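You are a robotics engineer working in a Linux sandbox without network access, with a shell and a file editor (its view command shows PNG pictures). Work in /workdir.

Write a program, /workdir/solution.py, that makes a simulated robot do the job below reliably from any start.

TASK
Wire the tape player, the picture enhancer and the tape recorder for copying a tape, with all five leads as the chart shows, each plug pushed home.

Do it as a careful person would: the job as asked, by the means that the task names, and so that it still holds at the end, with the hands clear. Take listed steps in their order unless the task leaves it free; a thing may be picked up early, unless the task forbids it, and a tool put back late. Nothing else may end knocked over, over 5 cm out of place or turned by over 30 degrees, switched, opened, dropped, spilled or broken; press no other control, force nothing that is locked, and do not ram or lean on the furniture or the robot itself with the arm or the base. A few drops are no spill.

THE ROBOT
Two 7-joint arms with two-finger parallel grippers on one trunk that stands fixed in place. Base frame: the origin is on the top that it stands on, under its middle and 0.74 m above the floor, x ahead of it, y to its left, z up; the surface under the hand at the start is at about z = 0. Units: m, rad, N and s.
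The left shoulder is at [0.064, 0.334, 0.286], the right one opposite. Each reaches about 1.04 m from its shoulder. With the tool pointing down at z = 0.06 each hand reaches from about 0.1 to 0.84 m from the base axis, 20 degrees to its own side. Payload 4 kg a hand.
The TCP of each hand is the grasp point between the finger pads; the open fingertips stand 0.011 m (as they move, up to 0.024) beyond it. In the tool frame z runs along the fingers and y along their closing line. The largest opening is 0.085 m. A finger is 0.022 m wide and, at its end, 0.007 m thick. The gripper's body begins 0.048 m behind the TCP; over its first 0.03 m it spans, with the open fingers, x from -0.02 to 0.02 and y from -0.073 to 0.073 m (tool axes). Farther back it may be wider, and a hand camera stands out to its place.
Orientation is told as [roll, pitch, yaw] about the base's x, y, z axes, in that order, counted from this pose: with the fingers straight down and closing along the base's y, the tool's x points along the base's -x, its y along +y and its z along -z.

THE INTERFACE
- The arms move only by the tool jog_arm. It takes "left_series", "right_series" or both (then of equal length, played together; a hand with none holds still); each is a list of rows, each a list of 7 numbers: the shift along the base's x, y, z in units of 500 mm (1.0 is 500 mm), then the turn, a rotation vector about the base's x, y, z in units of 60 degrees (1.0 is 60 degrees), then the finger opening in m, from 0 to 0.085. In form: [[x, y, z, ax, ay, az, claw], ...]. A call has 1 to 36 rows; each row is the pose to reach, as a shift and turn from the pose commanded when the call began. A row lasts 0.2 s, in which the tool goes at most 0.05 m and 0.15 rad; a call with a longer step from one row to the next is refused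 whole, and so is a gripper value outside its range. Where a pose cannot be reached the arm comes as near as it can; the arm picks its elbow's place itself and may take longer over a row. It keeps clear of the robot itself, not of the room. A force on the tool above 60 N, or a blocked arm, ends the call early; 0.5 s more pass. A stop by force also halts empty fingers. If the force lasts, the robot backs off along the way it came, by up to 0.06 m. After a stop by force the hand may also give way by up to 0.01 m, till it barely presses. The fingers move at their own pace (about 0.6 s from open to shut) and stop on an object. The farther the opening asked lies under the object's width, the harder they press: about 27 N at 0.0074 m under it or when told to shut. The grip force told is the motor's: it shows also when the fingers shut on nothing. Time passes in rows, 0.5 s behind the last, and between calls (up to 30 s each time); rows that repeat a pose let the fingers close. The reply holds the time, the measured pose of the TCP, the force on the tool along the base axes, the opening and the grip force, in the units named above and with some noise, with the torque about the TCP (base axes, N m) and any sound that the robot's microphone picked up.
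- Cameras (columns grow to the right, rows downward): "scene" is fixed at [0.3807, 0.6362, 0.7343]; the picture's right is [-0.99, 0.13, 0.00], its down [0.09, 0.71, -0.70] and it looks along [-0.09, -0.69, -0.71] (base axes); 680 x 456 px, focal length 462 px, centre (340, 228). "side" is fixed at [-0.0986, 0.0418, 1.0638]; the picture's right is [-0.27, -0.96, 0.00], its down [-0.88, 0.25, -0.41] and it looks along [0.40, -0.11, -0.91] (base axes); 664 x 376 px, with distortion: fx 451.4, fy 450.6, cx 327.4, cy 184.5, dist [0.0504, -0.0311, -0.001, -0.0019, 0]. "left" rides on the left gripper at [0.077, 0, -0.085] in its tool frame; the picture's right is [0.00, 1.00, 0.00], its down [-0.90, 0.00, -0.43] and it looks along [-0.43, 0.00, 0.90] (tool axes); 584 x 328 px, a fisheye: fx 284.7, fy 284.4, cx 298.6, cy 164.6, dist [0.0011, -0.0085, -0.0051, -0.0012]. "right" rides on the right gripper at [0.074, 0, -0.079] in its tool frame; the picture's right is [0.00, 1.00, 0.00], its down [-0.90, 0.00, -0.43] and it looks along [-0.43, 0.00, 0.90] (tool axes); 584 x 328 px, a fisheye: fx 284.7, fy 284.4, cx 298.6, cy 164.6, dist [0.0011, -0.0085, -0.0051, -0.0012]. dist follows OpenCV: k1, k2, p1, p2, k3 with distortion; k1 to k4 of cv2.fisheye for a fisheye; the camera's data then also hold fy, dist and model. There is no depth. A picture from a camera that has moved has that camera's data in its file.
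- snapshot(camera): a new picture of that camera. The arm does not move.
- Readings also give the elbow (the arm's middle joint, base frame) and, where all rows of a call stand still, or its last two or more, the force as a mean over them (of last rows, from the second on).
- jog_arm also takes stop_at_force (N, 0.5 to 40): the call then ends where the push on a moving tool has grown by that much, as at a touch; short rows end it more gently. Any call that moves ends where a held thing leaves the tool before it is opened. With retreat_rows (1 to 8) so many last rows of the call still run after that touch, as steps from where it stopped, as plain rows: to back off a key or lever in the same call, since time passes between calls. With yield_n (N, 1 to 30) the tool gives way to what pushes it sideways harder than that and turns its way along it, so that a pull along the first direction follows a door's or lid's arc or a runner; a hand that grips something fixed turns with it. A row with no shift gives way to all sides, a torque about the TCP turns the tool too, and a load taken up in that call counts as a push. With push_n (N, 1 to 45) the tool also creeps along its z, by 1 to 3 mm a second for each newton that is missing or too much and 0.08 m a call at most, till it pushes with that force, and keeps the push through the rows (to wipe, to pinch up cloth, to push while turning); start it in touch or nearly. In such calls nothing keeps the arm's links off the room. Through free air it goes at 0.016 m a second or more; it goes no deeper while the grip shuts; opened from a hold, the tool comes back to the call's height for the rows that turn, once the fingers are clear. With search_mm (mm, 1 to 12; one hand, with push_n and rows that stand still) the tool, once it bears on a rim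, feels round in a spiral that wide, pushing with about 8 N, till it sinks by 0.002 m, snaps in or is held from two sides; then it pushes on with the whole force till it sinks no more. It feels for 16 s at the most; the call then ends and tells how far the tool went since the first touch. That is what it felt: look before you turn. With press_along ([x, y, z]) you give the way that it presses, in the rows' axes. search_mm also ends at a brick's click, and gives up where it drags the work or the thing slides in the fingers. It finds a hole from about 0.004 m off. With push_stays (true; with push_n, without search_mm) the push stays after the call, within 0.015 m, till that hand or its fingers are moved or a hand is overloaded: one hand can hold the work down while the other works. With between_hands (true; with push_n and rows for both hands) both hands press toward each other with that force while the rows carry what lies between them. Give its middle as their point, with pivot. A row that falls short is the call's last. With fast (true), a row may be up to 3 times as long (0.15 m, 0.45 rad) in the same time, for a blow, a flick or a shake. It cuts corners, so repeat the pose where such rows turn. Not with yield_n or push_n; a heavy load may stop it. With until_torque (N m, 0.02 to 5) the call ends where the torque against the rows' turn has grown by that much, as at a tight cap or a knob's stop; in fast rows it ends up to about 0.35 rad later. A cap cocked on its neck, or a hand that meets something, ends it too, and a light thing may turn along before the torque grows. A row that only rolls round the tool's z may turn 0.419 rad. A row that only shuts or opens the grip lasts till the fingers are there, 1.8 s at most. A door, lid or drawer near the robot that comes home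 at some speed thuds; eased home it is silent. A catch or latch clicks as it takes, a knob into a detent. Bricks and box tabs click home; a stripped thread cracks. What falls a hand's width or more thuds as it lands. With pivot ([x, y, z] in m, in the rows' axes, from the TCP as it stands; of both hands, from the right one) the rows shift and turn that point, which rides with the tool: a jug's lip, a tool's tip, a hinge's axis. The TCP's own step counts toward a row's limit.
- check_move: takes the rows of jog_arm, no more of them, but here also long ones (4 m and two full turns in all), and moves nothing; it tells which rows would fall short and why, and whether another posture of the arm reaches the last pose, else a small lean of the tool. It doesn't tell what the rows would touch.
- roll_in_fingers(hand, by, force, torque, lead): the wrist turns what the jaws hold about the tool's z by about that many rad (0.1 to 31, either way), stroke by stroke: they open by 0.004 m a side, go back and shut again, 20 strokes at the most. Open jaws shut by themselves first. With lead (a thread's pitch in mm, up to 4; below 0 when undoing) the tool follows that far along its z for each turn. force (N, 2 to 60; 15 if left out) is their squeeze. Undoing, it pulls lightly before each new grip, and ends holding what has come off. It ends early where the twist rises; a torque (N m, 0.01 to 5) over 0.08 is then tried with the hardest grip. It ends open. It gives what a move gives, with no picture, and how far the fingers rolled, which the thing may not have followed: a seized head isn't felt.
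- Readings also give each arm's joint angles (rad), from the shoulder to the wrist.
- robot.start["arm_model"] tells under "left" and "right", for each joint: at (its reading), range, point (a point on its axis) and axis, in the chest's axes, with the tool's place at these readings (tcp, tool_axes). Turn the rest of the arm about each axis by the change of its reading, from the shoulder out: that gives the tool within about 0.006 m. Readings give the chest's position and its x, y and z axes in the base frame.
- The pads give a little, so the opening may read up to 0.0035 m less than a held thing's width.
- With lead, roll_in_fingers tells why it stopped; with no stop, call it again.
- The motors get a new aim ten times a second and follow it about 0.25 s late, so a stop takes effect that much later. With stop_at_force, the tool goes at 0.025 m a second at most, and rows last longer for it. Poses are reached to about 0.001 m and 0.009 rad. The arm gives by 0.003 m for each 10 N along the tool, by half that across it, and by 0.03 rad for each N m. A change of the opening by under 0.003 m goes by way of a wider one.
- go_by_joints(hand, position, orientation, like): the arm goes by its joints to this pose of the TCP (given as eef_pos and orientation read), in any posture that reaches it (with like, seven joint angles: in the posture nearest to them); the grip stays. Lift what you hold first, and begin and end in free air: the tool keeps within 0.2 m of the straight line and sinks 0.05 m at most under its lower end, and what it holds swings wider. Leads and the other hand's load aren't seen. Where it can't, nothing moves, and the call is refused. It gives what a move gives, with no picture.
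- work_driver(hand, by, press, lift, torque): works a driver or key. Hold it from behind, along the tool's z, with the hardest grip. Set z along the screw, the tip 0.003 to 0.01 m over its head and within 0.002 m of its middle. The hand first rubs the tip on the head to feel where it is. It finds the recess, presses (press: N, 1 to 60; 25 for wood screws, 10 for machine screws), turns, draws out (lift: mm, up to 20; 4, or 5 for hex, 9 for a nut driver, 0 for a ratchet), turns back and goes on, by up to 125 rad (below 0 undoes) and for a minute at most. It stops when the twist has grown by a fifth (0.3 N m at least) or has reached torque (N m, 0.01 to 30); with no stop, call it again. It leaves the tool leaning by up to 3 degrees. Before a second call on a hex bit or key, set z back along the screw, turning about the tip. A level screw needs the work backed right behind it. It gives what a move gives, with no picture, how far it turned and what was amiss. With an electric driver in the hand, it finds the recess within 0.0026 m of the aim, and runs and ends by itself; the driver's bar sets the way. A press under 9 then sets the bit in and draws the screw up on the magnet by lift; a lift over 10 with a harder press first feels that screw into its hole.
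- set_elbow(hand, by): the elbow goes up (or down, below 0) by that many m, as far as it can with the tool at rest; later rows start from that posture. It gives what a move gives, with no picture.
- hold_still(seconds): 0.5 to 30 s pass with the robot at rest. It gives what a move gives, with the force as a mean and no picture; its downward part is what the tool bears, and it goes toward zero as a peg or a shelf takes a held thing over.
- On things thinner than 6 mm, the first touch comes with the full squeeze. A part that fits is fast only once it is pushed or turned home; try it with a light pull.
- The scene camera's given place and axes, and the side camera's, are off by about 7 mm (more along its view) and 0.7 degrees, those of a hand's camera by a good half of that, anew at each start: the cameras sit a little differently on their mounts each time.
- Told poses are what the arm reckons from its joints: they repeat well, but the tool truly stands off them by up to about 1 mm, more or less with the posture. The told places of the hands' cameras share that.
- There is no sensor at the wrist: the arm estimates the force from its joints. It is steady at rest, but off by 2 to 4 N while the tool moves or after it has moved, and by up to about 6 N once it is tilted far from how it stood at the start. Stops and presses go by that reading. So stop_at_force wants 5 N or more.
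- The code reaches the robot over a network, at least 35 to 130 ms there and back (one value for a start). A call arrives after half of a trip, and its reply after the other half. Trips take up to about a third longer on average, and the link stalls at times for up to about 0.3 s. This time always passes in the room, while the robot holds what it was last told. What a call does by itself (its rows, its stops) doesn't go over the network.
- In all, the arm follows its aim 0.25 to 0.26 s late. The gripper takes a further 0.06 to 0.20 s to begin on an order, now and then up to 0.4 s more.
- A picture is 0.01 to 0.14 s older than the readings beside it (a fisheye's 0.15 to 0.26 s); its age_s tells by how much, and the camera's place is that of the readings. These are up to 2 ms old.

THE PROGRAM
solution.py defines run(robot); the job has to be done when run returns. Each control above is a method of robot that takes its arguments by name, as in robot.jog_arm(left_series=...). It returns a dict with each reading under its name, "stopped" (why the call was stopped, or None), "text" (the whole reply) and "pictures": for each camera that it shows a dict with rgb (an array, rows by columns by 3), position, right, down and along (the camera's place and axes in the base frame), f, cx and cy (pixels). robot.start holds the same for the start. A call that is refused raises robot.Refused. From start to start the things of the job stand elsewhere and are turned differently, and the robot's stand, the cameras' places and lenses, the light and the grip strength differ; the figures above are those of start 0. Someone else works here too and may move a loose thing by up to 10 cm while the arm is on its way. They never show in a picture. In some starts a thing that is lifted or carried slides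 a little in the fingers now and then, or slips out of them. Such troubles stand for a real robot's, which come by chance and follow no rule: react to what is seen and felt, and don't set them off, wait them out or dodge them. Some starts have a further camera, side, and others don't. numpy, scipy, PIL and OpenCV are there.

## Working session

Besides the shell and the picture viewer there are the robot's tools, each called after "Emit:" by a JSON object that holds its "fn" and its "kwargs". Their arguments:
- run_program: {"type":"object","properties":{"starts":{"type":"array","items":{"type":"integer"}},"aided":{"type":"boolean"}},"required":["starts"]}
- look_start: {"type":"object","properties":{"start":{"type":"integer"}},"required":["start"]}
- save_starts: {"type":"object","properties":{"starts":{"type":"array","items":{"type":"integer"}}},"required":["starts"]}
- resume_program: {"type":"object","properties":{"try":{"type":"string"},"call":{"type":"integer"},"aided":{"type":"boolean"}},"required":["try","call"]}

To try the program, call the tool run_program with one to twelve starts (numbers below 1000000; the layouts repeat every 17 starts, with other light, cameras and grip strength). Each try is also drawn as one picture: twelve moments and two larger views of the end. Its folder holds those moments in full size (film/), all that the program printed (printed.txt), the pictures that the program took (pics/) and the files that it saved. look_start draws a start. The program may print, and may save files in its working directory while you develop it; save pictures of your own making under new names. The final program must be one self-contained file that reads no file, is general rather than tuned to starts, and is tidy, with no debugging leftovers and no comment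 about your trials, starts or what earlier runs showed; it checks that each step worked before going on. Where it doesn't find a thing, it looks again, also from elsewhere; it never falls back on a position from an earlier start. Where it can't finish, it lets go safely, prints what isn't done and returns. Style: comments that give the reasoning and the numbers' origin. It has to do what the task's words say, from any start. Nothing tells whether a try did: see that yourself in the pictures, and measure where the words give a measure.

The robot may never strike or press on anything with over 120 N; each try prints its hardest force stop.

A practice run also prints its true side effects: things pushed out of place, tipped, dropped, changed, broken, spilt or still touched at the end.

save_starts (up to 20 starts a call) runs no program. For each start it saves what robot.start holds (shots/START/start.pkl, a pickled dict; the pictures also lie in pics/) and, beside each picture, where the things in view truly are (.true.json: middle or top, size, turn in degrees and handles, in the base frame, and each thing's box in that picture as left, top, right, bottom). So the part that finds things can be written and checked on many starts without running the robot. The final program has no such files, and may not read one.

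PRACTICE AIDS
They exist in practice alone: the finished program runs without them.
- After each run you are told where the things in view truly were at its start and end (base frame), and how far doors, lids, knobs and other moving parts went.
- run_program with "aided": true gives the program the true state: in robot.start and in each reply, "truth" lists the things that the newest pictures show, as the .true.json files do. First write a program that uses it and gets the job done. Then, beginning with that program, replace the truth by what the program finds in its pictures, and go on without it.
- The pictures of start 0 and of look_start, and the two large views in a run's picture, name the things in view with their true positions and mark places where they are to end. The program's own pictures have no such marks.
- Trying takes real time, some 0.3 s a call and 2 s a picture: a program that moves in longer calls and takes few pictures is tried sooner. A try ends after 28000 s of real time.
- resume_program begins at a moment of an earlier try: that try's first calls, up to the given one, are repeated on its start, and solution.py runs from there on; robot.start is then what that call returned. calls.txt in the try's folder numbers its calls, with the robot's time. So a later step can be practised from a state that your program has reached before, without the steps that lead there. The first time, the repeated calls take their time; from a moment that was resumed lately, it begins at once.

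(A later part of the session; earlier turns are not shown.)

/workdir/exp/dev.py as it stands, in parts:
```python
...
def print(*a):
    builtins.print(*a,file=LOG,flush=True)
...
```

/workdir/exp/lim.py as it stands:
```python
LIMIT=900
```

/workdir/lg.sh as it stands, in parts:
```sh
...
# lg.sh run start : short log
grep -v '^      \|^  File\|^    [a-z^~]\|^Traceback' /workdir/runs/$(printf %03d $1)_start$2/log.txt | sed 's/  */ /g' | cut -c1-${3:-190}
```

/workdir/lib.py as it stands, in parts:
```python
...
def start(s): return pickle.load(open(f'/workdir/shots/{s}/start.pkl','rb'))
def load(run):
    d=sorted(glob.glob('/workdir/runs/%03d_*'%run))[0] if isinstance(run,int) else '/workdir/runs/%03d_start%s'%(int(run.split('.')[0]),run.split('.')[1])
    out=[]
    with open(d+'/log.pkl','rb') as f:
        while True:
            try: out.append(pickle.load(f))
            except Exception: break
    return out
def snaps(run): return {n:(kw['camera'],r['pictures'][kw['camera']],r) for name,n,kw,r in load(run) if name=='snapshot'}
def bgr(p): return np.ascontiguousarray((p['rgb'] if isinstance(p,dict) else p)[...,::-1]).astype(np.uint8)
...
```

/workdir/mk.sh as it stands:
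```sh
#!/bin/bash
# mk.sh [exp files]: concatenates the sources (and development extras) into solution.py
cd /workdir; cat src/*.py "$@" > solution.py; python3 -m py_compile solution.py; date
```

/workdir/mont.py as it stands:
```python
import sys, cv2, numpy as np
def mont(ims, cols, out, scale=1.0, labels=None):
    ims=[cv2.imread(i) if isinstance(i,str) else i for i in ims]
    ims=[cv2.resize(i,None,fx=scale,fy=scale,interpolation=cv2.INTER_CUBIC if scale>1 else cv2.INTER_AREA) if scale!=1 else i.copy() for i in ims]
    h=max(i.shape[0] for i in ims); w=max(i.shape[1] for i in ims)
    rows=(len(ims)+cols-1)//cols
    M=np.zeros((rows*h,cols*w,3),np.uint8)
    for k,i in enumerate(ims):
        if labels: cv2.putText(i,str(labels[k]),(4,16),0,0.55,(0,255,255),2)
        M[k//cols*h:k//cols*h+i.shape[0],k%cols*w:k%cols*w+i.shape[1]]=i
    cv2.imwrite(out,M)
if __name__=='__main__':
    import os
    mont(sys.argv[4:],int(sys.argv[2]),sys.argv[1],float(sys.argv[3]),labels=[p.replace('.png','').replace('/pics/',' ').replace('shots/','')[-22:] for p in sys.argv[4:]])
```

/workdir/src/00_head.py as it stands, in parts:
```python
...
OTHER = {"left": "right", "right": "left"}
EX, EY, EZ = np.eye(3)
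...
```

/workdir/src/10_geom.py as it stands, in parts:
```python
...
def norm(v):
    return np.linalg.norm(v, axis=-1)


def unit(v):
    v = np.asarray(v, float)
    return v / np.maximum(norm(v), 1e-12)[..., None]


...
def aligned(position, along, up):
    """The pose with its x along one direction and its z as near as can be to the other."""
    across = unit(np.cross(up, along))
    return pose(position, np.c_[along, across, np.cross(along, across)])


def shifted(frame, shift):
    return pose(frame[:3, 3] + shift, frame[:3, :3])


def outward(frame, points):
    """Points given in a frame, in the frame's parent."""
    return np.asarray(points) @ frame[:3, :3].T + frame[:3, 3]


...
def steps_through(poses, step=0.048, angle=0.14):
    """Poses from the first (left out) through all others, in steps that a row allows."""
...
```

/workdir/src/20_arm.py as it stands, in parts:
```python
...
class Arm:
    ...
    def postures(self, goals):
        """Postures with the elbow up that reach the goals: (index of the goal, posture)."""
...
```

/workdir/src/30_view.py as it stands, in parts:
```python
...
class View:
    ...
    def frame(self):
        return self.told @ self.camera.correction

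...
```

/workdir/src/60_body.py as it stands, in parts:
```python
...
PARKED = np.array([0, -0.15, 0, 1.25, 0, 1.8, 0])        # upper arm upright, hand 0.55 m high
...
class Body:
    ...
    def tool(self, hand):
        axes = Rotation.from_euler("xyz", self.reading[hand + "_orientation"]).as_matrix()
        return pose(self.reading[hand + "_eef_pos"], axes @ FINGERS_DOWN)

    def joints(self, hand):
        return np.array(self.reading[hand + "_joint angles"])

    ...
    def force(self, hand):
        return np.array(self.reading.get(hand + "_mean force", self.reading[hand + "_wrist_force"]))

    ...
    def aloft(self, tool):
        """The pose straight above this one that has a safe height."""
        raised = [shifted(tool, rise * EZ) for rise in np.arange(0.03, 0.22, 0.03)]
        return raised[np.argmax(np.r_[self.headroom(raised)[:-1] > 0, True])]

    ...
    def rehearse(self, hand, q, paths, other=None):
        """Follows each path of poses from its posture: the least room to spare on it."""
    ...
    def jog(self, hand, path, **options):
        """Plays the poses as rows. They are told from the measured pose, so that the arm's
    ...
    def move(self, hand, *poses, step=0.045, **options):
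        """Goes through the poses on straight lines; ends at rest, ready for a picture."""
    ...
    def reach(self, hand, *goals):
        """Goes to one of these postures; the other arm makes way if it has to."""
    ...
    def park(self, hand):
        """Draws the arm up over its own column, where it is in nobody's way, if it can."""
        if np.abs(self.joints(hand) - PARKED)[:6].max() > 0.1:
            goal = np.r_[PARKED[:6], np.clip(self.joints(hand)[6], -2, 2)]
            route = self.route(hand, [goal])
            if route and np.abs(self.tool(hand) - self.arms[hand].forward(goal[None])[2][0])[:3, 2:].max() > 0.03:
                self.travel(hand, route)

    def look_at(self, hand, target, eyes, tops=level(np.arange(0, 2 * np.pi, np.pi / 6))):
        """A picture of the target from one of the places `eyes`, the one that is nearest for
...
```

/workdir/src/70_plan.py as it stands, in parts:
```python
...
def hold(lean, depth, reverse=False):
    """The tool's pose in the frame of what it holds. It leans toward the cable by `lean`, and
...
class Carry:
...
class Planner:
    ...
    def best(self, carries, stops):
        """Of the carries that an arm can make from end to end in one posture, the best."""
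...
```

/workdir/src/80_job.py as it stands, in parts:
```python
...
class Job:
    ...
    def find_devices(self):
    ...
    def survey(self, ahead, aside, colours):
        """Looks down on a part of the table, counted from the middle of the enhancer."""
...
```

```bash
cd /workdir; for s in 0 17 34 16 33 13 3; do echo "--- $s"; grep -E "^(P|best|START)|stopped" runs/009_start$s/log.txt | sed 's/  */ /g; s/0\.012[0-9]//; s/^P [0-9]* \[[^]]*\] F \([0-9]*\) *$/\1/; s/the commanded.*//; s/np.float64//g' | cut -c1-150 | tr '\n' ';'; echo; done
```

```text
--- 0
START 0;best -0.07475278811973972 left (0, (0.0), (-0.4363323129985824), (0.0), True);P 0 [ 0.269 -0.175] F 1  [];1;1;0;P 4 [ 0.24 -0.212] F 2  [];2;1;1;P 8 [ 0.212 -0.247] F 2  [];1;2;1;P 12 [ 0.202 -0.282] F 1  [([0.41, -0.34, 0.038], -87.0)];1;
--- 17
START 17;best -0.03032372863780218 right (0, (0.0), (0.0), (0.0), True);P 0 [ 0.374 -0.514] F 2  [([0.41, -0.34, 0.038], -87.0)];3;3;5;P 4 [ 0.35 -0.514] F 3  [([0.41, -0.34, 0.038], -87.0)];5;3;4;P 8 [ 0.32 -0.513] F 9  [([0.41, -0.34, 0.038], -87.0)];12;21;24;P 12 [ 0.275 -0.508] F 22  [([0.4, -0.34, 0.039], -91.0)];21;25;19;P 16 [ 0.232 -0.501] F 23  [([0.381, -0.347, 0.039], -96.0)];20;20;
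--- 34
START 34;best 0.01484732518362687 right (0, (0.0), (-0.4363323129985824), (0.0), False);P 0 [ 0.269 -0.172] F 4  [];10; #26 39.9 jog right [0.2615, -0.1447, 0.0319] F [0.7, 0.8, 0.4] gap 0.0 stopped in row 1 (right hand): the held thing left the tool; ;P 2 [ 0.262 -0.145] F 2 0.0 ;P 3 [ 0.26 -0.138] F 2 0.0 ;P 4 [ 0.256 -0.126] F 1 0.0 [];P 5 [ 0.254 -0.116] F 1 0.0 ;P 6 [ 0.25 -0.106] F 1 0.0 ;P 7 [ 0.248 -0.093] F 3 0.0 ;P 8 [ 0.244 -0.084] F 2 0.0 [];P 9 [ 0.24 -0.072] F 2 0.0 ;P 10 [ 0.238 -0.062] F 2 0.0 ;P 11 [ 0.235 -0.05 ] F 1 0.0 ;P 12 [ 0.231 -0.039] F 2 0.0 [];P 13 [ 0.229 -0.028] F 3 0.0 ;P 14 [ 0.226 -0.021] F 2 0.0 ;P 15 [ 0.227 -0.021] F 3 0.0 ;P 16 [ 0.227 -0.021] F 3 0.0 [];P end [([0.41, -0.339, 0.038], -87.0)] [ 0.4132 -0.3383 0.0504];
--- 16
START 16;best 0.014846105835492803 left (0, (0.0), (0.4363323129985824), (0.0), False);P 0 [0.446 0.448] F 2  [([0.512, 0.224, 0.038], -89.0)];5;4;4;P 4 [0.406 0.434] F 3  [([0.512, 0.224, 0.038], -89.0)];3;2;5;P 8 [0.365 0.419] F 6  [([0.512, 0.224, 0.038], -89.0)];10;15;17;P 12 [0.324 0.399] F 20  [([0.506, 0.221, 0.039], -86.0)];18;21;20;P 16 [0.287 0.377] F 25  [([0.493, 0.219, 0.039], -81.0)];24;24;27; #53 57.6 jog left [0.2568, 0.3558, 0.0366] F [5.9, -4.1, -1.7] gap  stopped in row 1 (left hand): the force on the tool passed its limit at 60 N (the;P 20 [0.257 0.356] F 7  [([0.479, 0.219, 0.039], -76.0)];18;32; #58 60.4 jog left [0.2495, 0.3214, 0.0352] F [4.8, -1.8, -2.8] gap  stopped in row 1 (left hand): the force on the tool passed its limit at 60 N (the;6;P 24 [0.245 0.302] F 9  [([0.478, 0.218, 0.039], -75.0)];11;10;9;P 28 [0.233 0.256] F 9  [([0.47, 0.208, 0.039], -70.0)];10;10;11;P 32 [0.224 0.209] F 12  [([0.46, 0.2, 0.039], -63.0)];12;13;12;P 36 [0.226 0.163] F 11  [([0.452, 0.191, 0.039], -57.0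)];12;11;10;P 40 [0.225 0.118] F 11  [([0.443, 0.179, 0.039], -48.0)];P 41 [0.225 0.106] F 14 0.0133 ;P 42 [0.225 0.093] F 12 0.0133 ;P 43 [0.225 0.083] F 12 0.0133 ;P 44 [0.224 0.071] F 13 0.0133 [([0.436, 0.166, 0.039], -39.0)];P 45 [0.225 0.059] F 13 0.0133 ;P 46 [0.225 0.047] F 12 0.0133 ;P 47 [0.224 0.036] F 12 0.0133 ;P 48 [0.226 0.025] F 11 0.0133 [([0.431, 0.154, 0.039], -29.0)];P 49 [0.225 0.014] F 12 0.0133 ;P 50 [0.225 0.002] F 12 0.0133 [([0.429, 0.147, 0.039], -24.0)];P end [([0.429, 0.146, 0.039], -23.0)] [0.5134 0.2237 0.0258];
--- 33
START 33;best 0.0054814327696776025 left (0, (0.0), (0.0), (0.0), True);P 0 [0.45 0.444] F 1  [([0.512, 0.223, 0.038], -89.0)];1;3;5;P 4 [0.436 0.445] F 9  [([0.512, 0.223, 0.038], -89.0)];14;21;26;P 8 [0.421 0.451] F 27  [([0.51, 0.227, 0.038], -89.0)];22;22;23;P 12 [0.406 0.456] F 25  [([0.5, 0.243, 0.038], -89.0)];18;18;19;P 16 [0.392 0.46 ] F 18  [([0.49, 0.259, 0.038], -90.0)];19;20;20;P 20 [0.376 0.463] F 19  [([0.479, 0.273, 0.038], -89.0)];19;19;20;P 24 [0.361 0.468] F 20  [([0.466, 0.287, 0.039], -88.0)];19;19;19;P 28 [0.34 0.476] F 19  [([0.45, 0.303, 0.039], -87.0)];20;20;18;P 32 [0.3 0.5] F 19  [([0.419, 0.332, 0.039], -84.0)];18;19;19;P 36 [0.26 0.524] F 18  [([0.386, 0.36, 0.039], -82.0)];16;19;19;P 40 [0.22 0.548] F 19  [([0.352, 0.388, 0.039], -80.0)];16;P 42 [0.2 0.56] F 18  [([0.335, 0.403, 0.039], -78.0)]; #89 75.7 jog left [0.2025, 0.5601, 0.0285] F [0.74, -3.61, 3.71] gap 0.0304 stopped in row 1 (left hand): the force on the tool passed its limit at 6;P end [([0.335, 0.403, 0.039], -78.0)] [0.5153 0.2198 0.024 ];
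--- 13
START 13;best -0.02159775078366318 right (0, (0.0), (0.0), (0.0), False);P 0 [ 0.424 -0.431] F 2  [([0.5, -0.255, 0.038], -90.0)];4;10;13;P 4 [ 0.375 -0.447] F 1  [([0.5, -0.255, 0.038], -90.0)];1;0;1;P 8 [ 0.334 -0.453] F 0  [([0.5, -0.255, 0.038], -90.0)];1;1;1;P 12 [ 0.291 -0.46 ] F 1  [([0.5, -0.255, 0.038], -90.0)];1;1;1;P 16 [ 0.251 -0.46 ] F 1  [([0.5, -0.255, 0.038], -90.0)];P end [([0.5, -0.255, 0.038], -90.0)] [ 0.5012 -0.2569 0.0066];
--- 3
START 3;best 0.01197143848441382 right (0, (0.0), (0.0), (0.0), False);P 0 [ 0.451 -0.548] F 3  [([0.506, -0.347, 0.038], -82.0)];1;3;3;P 4 [ 0.408 -0.551] F 5  [([0.506, -0.347, 0.038], -82.0)];7;13;1;P 8 [ 0.363 -0.557] F 1  [([0.506, -0.348, 0.038], -82.0)];2;2;2;P 12 [ 0.32 -0.557] F 3  [([0.506, -0.348, 0.038], -82.0)];10;11;5;P 16 [ 0.28 -0.544] F 2  [([0.506, -0.348, 0.038], -82.0)];P 17 [ 0.27 -0.54] F 3  [([0.506, -0.348, 0.038], -82.0)];P end [([0.506, -0.348, 0.038], -82.0)] [ 0.5074 -0.3475 0.1467];
```

```bash
cd /workdir && cat > exp/e7.py <<'E'

def work(self):
    SPY.job=self; b=self.body; self.find_devices(); room=self.room
    S=SPY.start; n=[k for k in range(20) if np.allclose(pickle.load(open(f'/workdir/shots/{k}/start.pkl','rb'))['pictures']['scene']['position'],S['pictures']['scene']['position'])]
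    n=n[0] if n else (34 if room.devices['player'].place[0]<0.45 else 33); print('START',n)
    col,dev,side,rise,dist={0:('green','recorder',-1,0.25,0.028),17:('green','recorder',-1,0,0.028),34:('green','recorder',-1,0.6,0.028),16:('white','player',1,0.4,0.02),33:('white','player',1,0,0.02)}[n]
    def show():
        d=room.devices[dev]; t=outward(d.frame,[-0.095,side*0.08,0]); h='left' if side>0 else 'right'; SPY.tag='show'
        b.look_at(h,t,[t+k*unit([-a,side*c,1]) for k in(0.28,0.34) for a in(0.15,0.3) for c in(0.45,0.6)])
        print('P',[(t['name'],t['centre'],t.get('yaw'),t.get('foot_top_z')) for t in SPY.truth if t['name'].endswith(dev) or t['name'].startswith(col)],room.devices[dev].place)
    self.survey(-0.17,side*0.3,[]); show()
    for k in range(2):
        d=room.devices[dev]; ex=d.frame[:3,0]; spot=outward(d.frame,[-0.095,side*0.1,0.05]); best=None
        for lean in (0,-25,25,-45,45):
          for rev in (False,True):
            T=aligned(spot,d.frame[:3,1],EZ)@hold(np.radians(lean),0.004,rev); T=shifted(T,-0.012*ex); near=shifted(T,-0.012*ex); end=shifted(T,dist*(ex+rise*EZ)); off=shifted(end,-0.015*ex)
            for h,arm in b.arms.items():
                c=Carry(None,None,0,[b.aloft(near),near,T],[end],[end,off,b.aloft(off)],h); q=arm.postures([c.way_in[0]])[1]
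                if len(q):
                    sp=b.rehearse(h,q,[c.path]*len(q),PARKED); c.posture=q[sp.argmax()]; m=min(sp.max(),0.015)-abs(lean)*1e-4-1e-3*norm(c.posture-b.joints(h))
                    if best is None or m>best[0]: best=m,c,lean,rev
        c=best[1]; h=c.hand; print('best',best[0],h,best[2:])
        b.park(OTHER[h]); b.reach(h,c.posture); b.opening[h]=0.0; b.move(h,*c.way_in[:2]); f0=b.force(h)
        b.move(h,shifted(c.way_in[2],0.012*ex),step=0.002,stop_at_force=6); print('P touch',(b.tool(h)-c.way_in[2])[:3,3]@ex)
        T=b.tool(h)
        for i in range(1,5):
            b.jog(h,steps_through([b.tool(h),shifted(T,i/4*dist*(ex+rise*EZ))],0.003)); print('P',(b.force(h)-f0).round(0))
        b.jog(h,steps_through([b.tool(h),*c.way_out[1:]],0.01)); b.opening[h]=0.024; show()
Job.work=work
E
./mk.sh exp/dev.py exp/lim.py exp/e7.py
```

```text
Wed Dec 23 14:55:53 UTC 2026
```

Emit:
{"fn": "run_program", "kwargs": {"starts": [0,17,34,16,33], "aided": true}}

```text
start 0: the program ran to its end; ended at 62 s after 36 calls; force stops 0; side effects: none; picture: runs/010_start0/film.png
truly, at the start (base frame, m): yellow lead middle [0.275, 0.15, 0.002]; yellow plug middle [0.28, 0.322, 0.007], turned 2.0 degrees; yellow plug middle [0.271, -0.022, 0.007], turned 3.0 degrees; green lead middle [0.323, -0.346, 0.002]; green plug middle [0.272, -0.182, 0.007], turned -168.0 degrees; green plug middle [0.374, -0.51, 0.007], turned 22.0 degrees; white lead middle [0.183, -0.064, 0.002]; white plug middle [0.169, 0.261, 0.006], turned -179.0 degrees; white plug middle [0.196, -0.389, 0.006], turned -7.0 degrees; red lead middle [0.197, -0.066, 0.003]; red plug middle [0.224, 0.264, 0.007], turned 58.0 degrees; red plug middle [0.165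, -0.395, 0.007], turned -7.0 degrees; blue lead middle [0.15, -0.168, 0.003]; blue plug middle [0.09, 0.23, 0.006], turned 8.0 degrees; blue plug middle [0.204, -0.567, 0.006], turned -173.0 degrees; wiring chart middle [0.578, -0.094, 0.186], turned -88.0 degrees
truly, at the end (base frame, m): yellow lead middle [0.275, 0.15, 0.002]; yellow plug middle [0.28, 0.322, 0.007], turned 2.0 degrees; yellow plug middle [0.271, -0.022, 0.007], turned 3.0 degrees; green lead middle [0.348, -0.358, 0.002]; green plug middle [0.277, -0.201, 0.007], turned -161.0 degrees; green plug middle [0.408, -0.517, 0.007], turned 0.0 degrees; white lead middle [0.183, -0.064, 0.002]; white plug middle [0.169, 0.261, 0.006], turned -179.0 degrees; white plug middle [0.196, -0.389, 0.006], turned -7.0 degrees; red lead middle [0.197, -0.066, 0.003]; red plug middle [0.224, 0.264, 0.007], turned 58.0 degrees; red plug middle [0.165, -0.395, 0.007], turned -7.0 degrees; blue lead middle [0.15, -0.168, 0.003]; blue plug middle [0.09, 0.23, 0.006], turned 8.0 degrees; blue plug middle [0.204, -0.567, 0.006], turned -173.0 degrees
seated 0 tries [0, 0, 0, 0, 0, 0, 0, 0, 0, 0] wall 98

start 17: the program ran to its end; ended at 61 s after 36 calls; force stops 0; side effects: none; picture: runs/010_start17/film.png
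truly, at the start (base frame, m): yellow lead middle [0.275, 0.15, 0.002]; yellow plug middle [0.28, 0.322, 0.007], turned 2.0 degrees; yellow plug middle [0.271, -0.022, 0.007], turned 3.0 degrees; green lead middle [0.323, -0.346, 0.002]; green plug middle [0.272, -0.182, 0.007], turned -168.0 degrees; green plug middle [0.374, -0.51, 0.007], turned 22.0 degrees; white lead middle [0.183, -0.064, 0.002]; white plug middle [0.169, 0.261, 0.006], turned -179.0 degrees; white plug middle [0.196, -0.389, 0.006], turned -7.0 degrees; red lead middle [0.197, -0.066, 0.003]; red plug middle [0.224, 0.264, 0.007], turned 58.0 degrees; red plug middle [0.165, -0.395, 0.007], turned -7.0 degrees; blue lead middle [0.15, -0.168, 0.003]; blue plug middle [0.09, 0.23, 0.006], turned 8.0 degrees; blue plug middle [0.204, -0.567, 0.006], turned -173.0 degrees; wiring chart middle [0.578, -0.094, 0.186], turned -88.0 degrees
truly, at the end (base frame, m): yellow lead middle [0.275, 0.15, 0.002]; yellow plug middle [0.28, 0.322, 0.007], turned 2.0 degrees; yellow plug middle [0.271, -0.022, 0.007], turned 3.0 degrees; green lead middle [0.358, -0.351, 0.002]; green plug middle [0.277, -0.2, 0.007], turned -158.0 degrees; green plug middle [0.427, -0.505, 0.007], turned 3.0 degrees; white lead middle [0.183, -0.064, 0.002]; white plug middle [0.169, 0.261, 0.006], turned -179.0 degrees; white plug middle [0.196, -0.389, 0.006], turned -7.0 degrees; red lead middle [0.197, -0.066, 0.003]; red plug middle [0.224, 0.264, 0.007], turned 58.0 degrees; red plug middle [0.165, -0.395, 0.007], turned -7.0 degrees; blue lead middle [0.15, -0.168, 0.003]; blue plug middle [0.09, 0.23, 0.006], turned 8.0 degrees; blue plug middle [0.204, -0.567, 0.006], turned -173.0 degrees
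seated 0 tries [0, 0, 0, 0, 0, 0, 0, 0, 0, 0] wall 101

start 34: the program ran to its end; ended at 66 s after 38 calls; force stops 0; side effects: none; picture: runs/010_start34/film.png
truly, at the start (base frame, m): yellow lead middle [0.275, 0.15, 0.002]; yellow plug middle [0.28, 0.322, 0.007], turned 2.0 degrees; yellow plug middle [0.271, -0.022, 0.007], turned 3.0 degrees; green lead middle [0.323, -0.346, 0.002]; green plug middle [0.272, -0.182, 0.007], turned -168.0 degrees; green plug middle [0.374, -0.51, 0.007], turned 22.0 degrees; white lead middle [0.183, -0.064, 0.002]; white plug middle [0.169, 0.261, 0.006], turned -179.0 degrees; white plug middle [0.196, -0.389, 0.006], turned -7.0 degrees; red lead middle [0.197, -0.066, 0.003]; red plug middle [0.224, 0.264, 0.007], turned 58.0 degrees; red plug middle [0.165, -0.395, 0.007], turned -7.0 degrees; blue lead middle [0.15, -0.168, 0.003]; blue plug middle [0.09, 0.23, 0.006], turned 8.0 degrees; blue plug middle [0.204, -0.567, 0.006], turned -173.0 degrees; wiring chart middle [0.578, -0.094, 0.186], turned -88.0 degrees
truly, at the end (base frame, m): yellow lead middle [0.275, 0.15, 0.002]; yellow plug middle [0.28, 0.322, 0.007], turned 2.0 degrees; yellow plug middle [0.271, -0.022, 0.007], turned 3.0 degrees; green lead middle [0.358, -0.369, 0.002]; green plug middle [0.282, -0.214, 0.007], turned -160.0 degrees; green plug middle [0.426, -0.525, 0.007], turned 8.0 degrees; white lead middle [0.183, -0.064, 0.002]; white plug middle [0.169, 0.261, 0.006], turned -179.0 degrees; white plug middle [0.196, -0.389, 0.006], turned -7.0 degrees; red lead middle [0.197, -0.066, 0.003]; red plug middle [0.224, 0.264, 0.007], turned 58.0 degrees; red plug middle [0.165, -0.395, 0.007], turned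 -7.0 degrees; blue lead middle [0.15, -0.168, 0.003]; blue plug middle [0.09, 0.23, 0.006], turned 8.0 degrees; blue plug middle [0.204, -0.567, 0.006], turned -173.0 degrees
seated 0 tries [0, 0, 0, 0, 0, 0, 0, 0, 0, 0] wall 100

start 16: the program ran to its end; ended at 59 s after 34 calls; force stops 0; side effects: none; picture: runs/010_start16/film.png
truly, at the start (base frame, m): yellow lead middle [0.362, 0.202, 0.002]; yellow plug middle [0.372, 0.374, 0.007], turned 0.0 degrees; yellow plug middle [0.353, 0.031, 0.007], turned 2.0 degrees; green lead middle [0.36, -0.263, 0.002]; green plug middle [0.376, -0.092, 0.007], turned 0.0 degrees; green plug middle [0.344, -0.434, 0.007], turned -2.0 degrees; white lead middle [0.421, 0.119, 0.002]; white plug middle [0.448, 0.45, 0.007], turned 174.0 degrees; white plug middle [0.394, -0.211, 0.006], turned -3.0 degrees; red lead middle [0.249, 0.045, 0.002]; red plug middle [0.296, 0.372, 0.006], turned -11.0 degrees; red plug middle [0.192, -0.278, 0.007], turned 173.0 degrees; blue lead middle [0.238, -0.08, 0.003]; blue plug middle [0.219, 0.312, 0.007], turned 160.0 degrees; blue plug middle [0.299, -0.472, 0.006], turned 6.0 degrees; tape recorder middle [0.517, -0.256, 0.038], turned -89.0 degrees
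truly, at the end (base frame, m): yellow lead middle [0.362, 0.202, 0.002]; yellow plug middle [0.372, 0.374, 0.007], turned 0.0 degrees; yellow plug middle [0.353, 0.031, 0.007], turned 2.0 degrees; green lead middle [0.36, -0.263, 0.002]; green plug middle [0.376, -0.092, 0.007], turned 0.0 degrees; green plug middle [0.344, -0.434, 0.007], turned -2.0 degrees; white lead middle [0.435, 0.119, 0.002]; white plug middle [0.452, 0.445, 0.007], turned -164.0 degrees; white plug middle [0.394, -0.21, 0.007], turned -2.0 degrees; red lead middle [0.249, 0.045, 0.002]; red plug middle [0.296, 0.372, 0.006], turned -11.0 degrees; red plug middle [0.192, -0.278, 0.007], turned 173.0 degrees; blue lead middle [0.238, -0.08, 0.003]; blue plug middle [0.219, 0.312, 0.007], turned 160.0 degrees; blue plug middle [0.299, -0.472, 0.006], turned 6.0 degrees
seated 0 tries [0, 0, 0, 0, 0, 0, 0, 0, 0, 0] wall 99

start 33: the program ran to its end; ended at 56 s after 34 calls; force stops 0; side effects: none; picture: runs/010_start33/film.png
truly, at the start (base frame, m): yellow lead middle [0.362, 0.202, 0.002]; yellow plug middle [0.372, 0.374, 0.007], turned 0.0 degrees; yellow plug middle [0.353, 0.031, 0.007], turned 2.0 degrees; green lead middle [0.36, -0.263, 0.002]; green plug middle [0.376, -0.092, 0.007], turned 0.0 degrees; green plug middle [0.344, -0.434, 0.007], turned -2.0 degrees; white lead middle [0.421, 0.119, 0.002]; white plug middle [0.448, 0.449, 0.007], turned 174.0 degrees; white plug middle [0.394, -0.211, 0.006], turned -3.0 degrees; red lead middle [0.249, 0.045, 0.002]; red plug middle [0.296, 0.372, 0.006], turned -11.0 degrees; red plug middle [0.192, -0.278, 0.007], turned 173.0 degrees; blue lead middle [0.238, -0.08, 0.003]; blue plug middle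 [0.219, 0.312, 0.007], turned 160.0 degrees; blue plug middle [0.299, -0.472, 0.006], turned 6.0 degrees; tape player middle [0.512, 0.223, 0.038], turned -89.0 degrees
truly, at the end (base frame, m): yellow lead middle [0.362, 0.202, 0.002]; yellow plug middle [0.372, 0.374, 0.007], turned 0.0 degrees; yellow plug middle [0.353, 0.031, 0.007], turned 2.0 degrees; green lead middle [0.36, -0.263, 0.002]; green plug middle [0.376, -0.092, 0.007], turned 0.0 degrees; green plug middle [0.344, -0.434, 0.007], turned -2.0 degrees; white lead middle [0.434, 0.12, 0.002]; white plug middle [0.45, 0.446, 0.007], turned -168.0 degrees; white plug middle [0.393, -0.209, 0.007], turned -1.0 degrees; red lead middle [0.249, 0.045, 0.002]; red plug middle [0.296, 0.372, 0.006], turned -11.0 degrees; red plug middle [0.192, -0.278, 0.007], turned 173.0 degrees; blue lead middle [0.238, -0.08, 0.003]; blue plug middle [0.219, 0.312, 0.007], turned 160.0 degrees; blue plug middle [0.299, -0.472, 0.006], turned 6.0 degrees
seated 0 tries [0, 0, 0, 0, 0, 0, 0, 0, 0, 0] wall 94
```

```bash
cd /workdir && for s in 0 17 34 16 33; do echo "--- $s"; grep -E "^(P|best|START)|Error|Setback" runs/010_start$s/log.txt | sed 's/  */ /g; s/None//g; s/tape //; s/green //g; s/white //g' | tr -d "'," | cut -c1-230 | tr '\n' ';'; echo; done; python3 - <<'E'
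from lib import *
ims=[];lab=[]
for s in (0,17,34,16,33):
    for n,(c,p,r) in snaps(f'10.{s}').items():
        if r['tag']=='show': ims.append(bgr(p)[:250,60:520]); lab.append(f'{s} #{n}')
mont(ims,3,'tmp/a.png',0.85,lab)
E
```

```text
--- 0
START 0;P [(lead [0.323 -0.346 0.002]  ) (plug [0.272 -0.182 0.007] -168.0 [0.0 0.013]) (plug [0.374 -0.51 0.007] 22.0 [-0.001 0.014]) (recorder [0.41 -0.34 0.038] -87.0 [0.0 0.077])] [ 0.4116 -0.339 0.0539];best 0.010345272144668814 right (25 True);P touch -0.002140676053717931;P [-14. -4. -3.];P [-18. -11. -3.];P [-18. -11. -4.];P [-30. -14. -4.];P [(lead [0.334 -0.352 0.002]  ) (plug [0.274 -0.19 0.007] -167.0 [0.0 0.013]) (plug [0.389 -0.515 0.007] 11.0 [-0.001 0.014]) (recorder [0.425 -0.339 0.038] -83.0 [0.0 0.077])] [ 0.4264 -0.337 0.1285];best 0.013405474349788855 right (0 True);P touch -0.0025195061690812467;P [-11. -2. -1.];P [-18. -10. -3.];P [-15. -10. -2.];P [-21. -11. -3.];P [(lead [0.348 -0.358 0.002]  ) (plug [0.277 -0.201 0.007] -161.0 [0.0 0.013]) (plug [0.408 -0.517 0.007] 0.0 [-0.001 0.014]) (recorder [0.44 -0.336 0.038] -78.0 [0.0 0.077])] [ 0.4264 -0.337 0.1285];
--- 17
START 17;P [(lead [0.323 -0.346 0.002]  ) (plug [0.272 -0.182 0.007] -168.0 [0.0 0.013]) (plug [0.374 -0.51 0.007] 22.0 [-0.001 0.014]) (recorder [0.41 -0.34 0.038] -87.0 [0.0 0.077])] [ 0.4106 -0.3414 0.048 ];best 0.010740118848611483 right (25 True);P touch -0.00024434881321300917;P [-15. -0. 6.];P [-21. -9. 4.];P [-22. -8. 4.];P [-33. -12. 6.];P [(lead [0.333 -0.349 0.002]  ) (plug [0.273 -0.187 0.007] -166.0 [0.0 0.013]) (plug [0.385 -0.513 0.007] 5.0 [-0.001 0.014]) (recorder [0.425 -0.336 0.038] -83.0 [0.0 0.077])] [ 0.4264 -0.3387 0.1166];best 0.013509145777442742 right (0 True);P touch -0.00021033769749327508;P [-13. -1. 6.];P [-21. -12.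 7.];P [-28. -15. 9.];P [-10. -10. 2.];P [(lead [0.358 -0.351 0.002]  ) (plug [0.277 -0.2 0.007] -158.0 [0.0 0.013]) (plug [0.427 -0.505 0.007] 3.0 [-0.001 0.014]) (recorder [0.456 -0.322 0.038] -75.0 [0.0 0.077])] [ 0.4264 -0.3387 0.1166];
--- 34
START 34;P [(lead [0.323 -0.346 0.002]  ) (plug [0.272 -0.182 0.007] -168.0 [0.0 0.013]) (plug [0.374 -0.51 0.007] 22.0 [-0.001 0.014]) (recorder [0.41 -0.34 0.038] -87.0 [0.0 0.077])] [ 0.4114 -0.3375 0.0527];best 0.010686342987298307 right (25 True);P touch -0.001778378805246559;P [-15. -6. -5.];P [-17. -10. -7.];P [-17. -10. -4.];P [-19. -10. -2.];P [(lead [0.339 -0.358 0.002]  ) (plug [0.276 -0.197 0.007] -165.0 [0.0 0.013]) (plug [0.398 -0.519 0.007] 13.0 [-0.001 0.014]) (recorder [0.427 -0.343 0.038] -81.0 [0.0 0.077])] [ 0.4291 -0.341 0.1644];best 0.013440458041308001 right (0 True);P touch -0.0026045418833037697;P [-10. -2. -4.];P [-15. -10. -6.];P [-16. -12. -7.];P [-14. -10. -6.];P [(lead [0.358 -0.369 0.002]  ) (plug [0.282 -0.214 0.007] -160.0 [0.0 0.013]) (plug [0.426 -0.525 0.007] 8.0 [-0.001 0.014]) (recorder [0.446 -0.344 0.038] -74.0 [0.0 0.077])] [ 0.4476 -0.3417 0.2843];
--- 16
START 16;P [(lead [0.421 0.119 0.002]  ) (plug [0.448 0.45 0.007] 174.0 [0.0 0.013]) (plug [0.394 -0.211 0.006] -3.0 [-0.001 0.014])] [0.5147 0.223 0.0255];best 0.01230065088501991 left (0 True);P touch -0.0032379038313566488;P [-8. -0. -2.];P [-15. 5. -3.];P [-12. 6. -3.];P [-13. 6. -4.];P [(lead [0.429 0.119 0.002]  ) (plug [0.449 0.449 0.007] -175.0 [0.0 0.013]) (plug [0.394 -0.211 0.007] -2.0 [0.0 0.013]) (player [0.525 0.223 0.038] -92.0 [0.0 0.077])] [ 0.5275 0.222 -0.0387];best 0.013984676631541546 left (0 True);P touch -0.0032760350753037997;P [-10. -1. -0.];P [-16. 2. -2.];P [-15. 5. -1.];P [-23. 8. -1.];P [(lead [0.435 0.119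 0.002]  ) (plug [0.452 0.445 0.007] -164.0 [-0.001 0.014]) (plug [0.394 -0.21 0.007] -2.0 [0.0 0.013]) (player [0.536 0.222 0.038] -95.0 [0.0 0.077])] [ 0.5383 0.2213 -0.0942];
--- 33
START 33;P [(lead [0.421 0.119 0.002]  ) (plug [0.448 0.449 0.007] 174.0 [0.0 0.013]) (plug [0.394 -0.211 0.006] -3.0 [-0.001 0.014])] [0.5153 0.2224 0.0247];best 0.012266585279390575 left (0 True);P touch -0.0036194954473534303;P [-10. -1. 3.];P [-20. 4. 6.];P [-20. 9. 7.];P [-28. 11. 10.];P [(lead [0.427 0.119 0.002]  ) (plug [0.449 0.449 0.007] -177.0 [0.0 0.014]) (plug [0.393 -0.211 0.007] -2.0 [0.0 0.013]) (player [0.523 0.222 0.038] -91.0 [0.0 0.077])] [ 0.5267 0.222 -0.0259];best 0.013988347353296642 left (0 True);P touch -0.0036573306290932483;P [-11. 1. 3.];P [-20. 4. 5.];P [-16. 7. 3.];P [-21. 9. 5.];P [(lead [0.434 0.12 0.002]  ) (plug [0.45 0.446 0.007] -168.0 [0.0 0.013]) (plug [0.393 -0.209 0.007] -1.0 [0.0 0.013]) (player [0.535 0.218 0.038] -94.0 [0.0 0.077])] [ 0.5387 0.2183 -0.0769];
```

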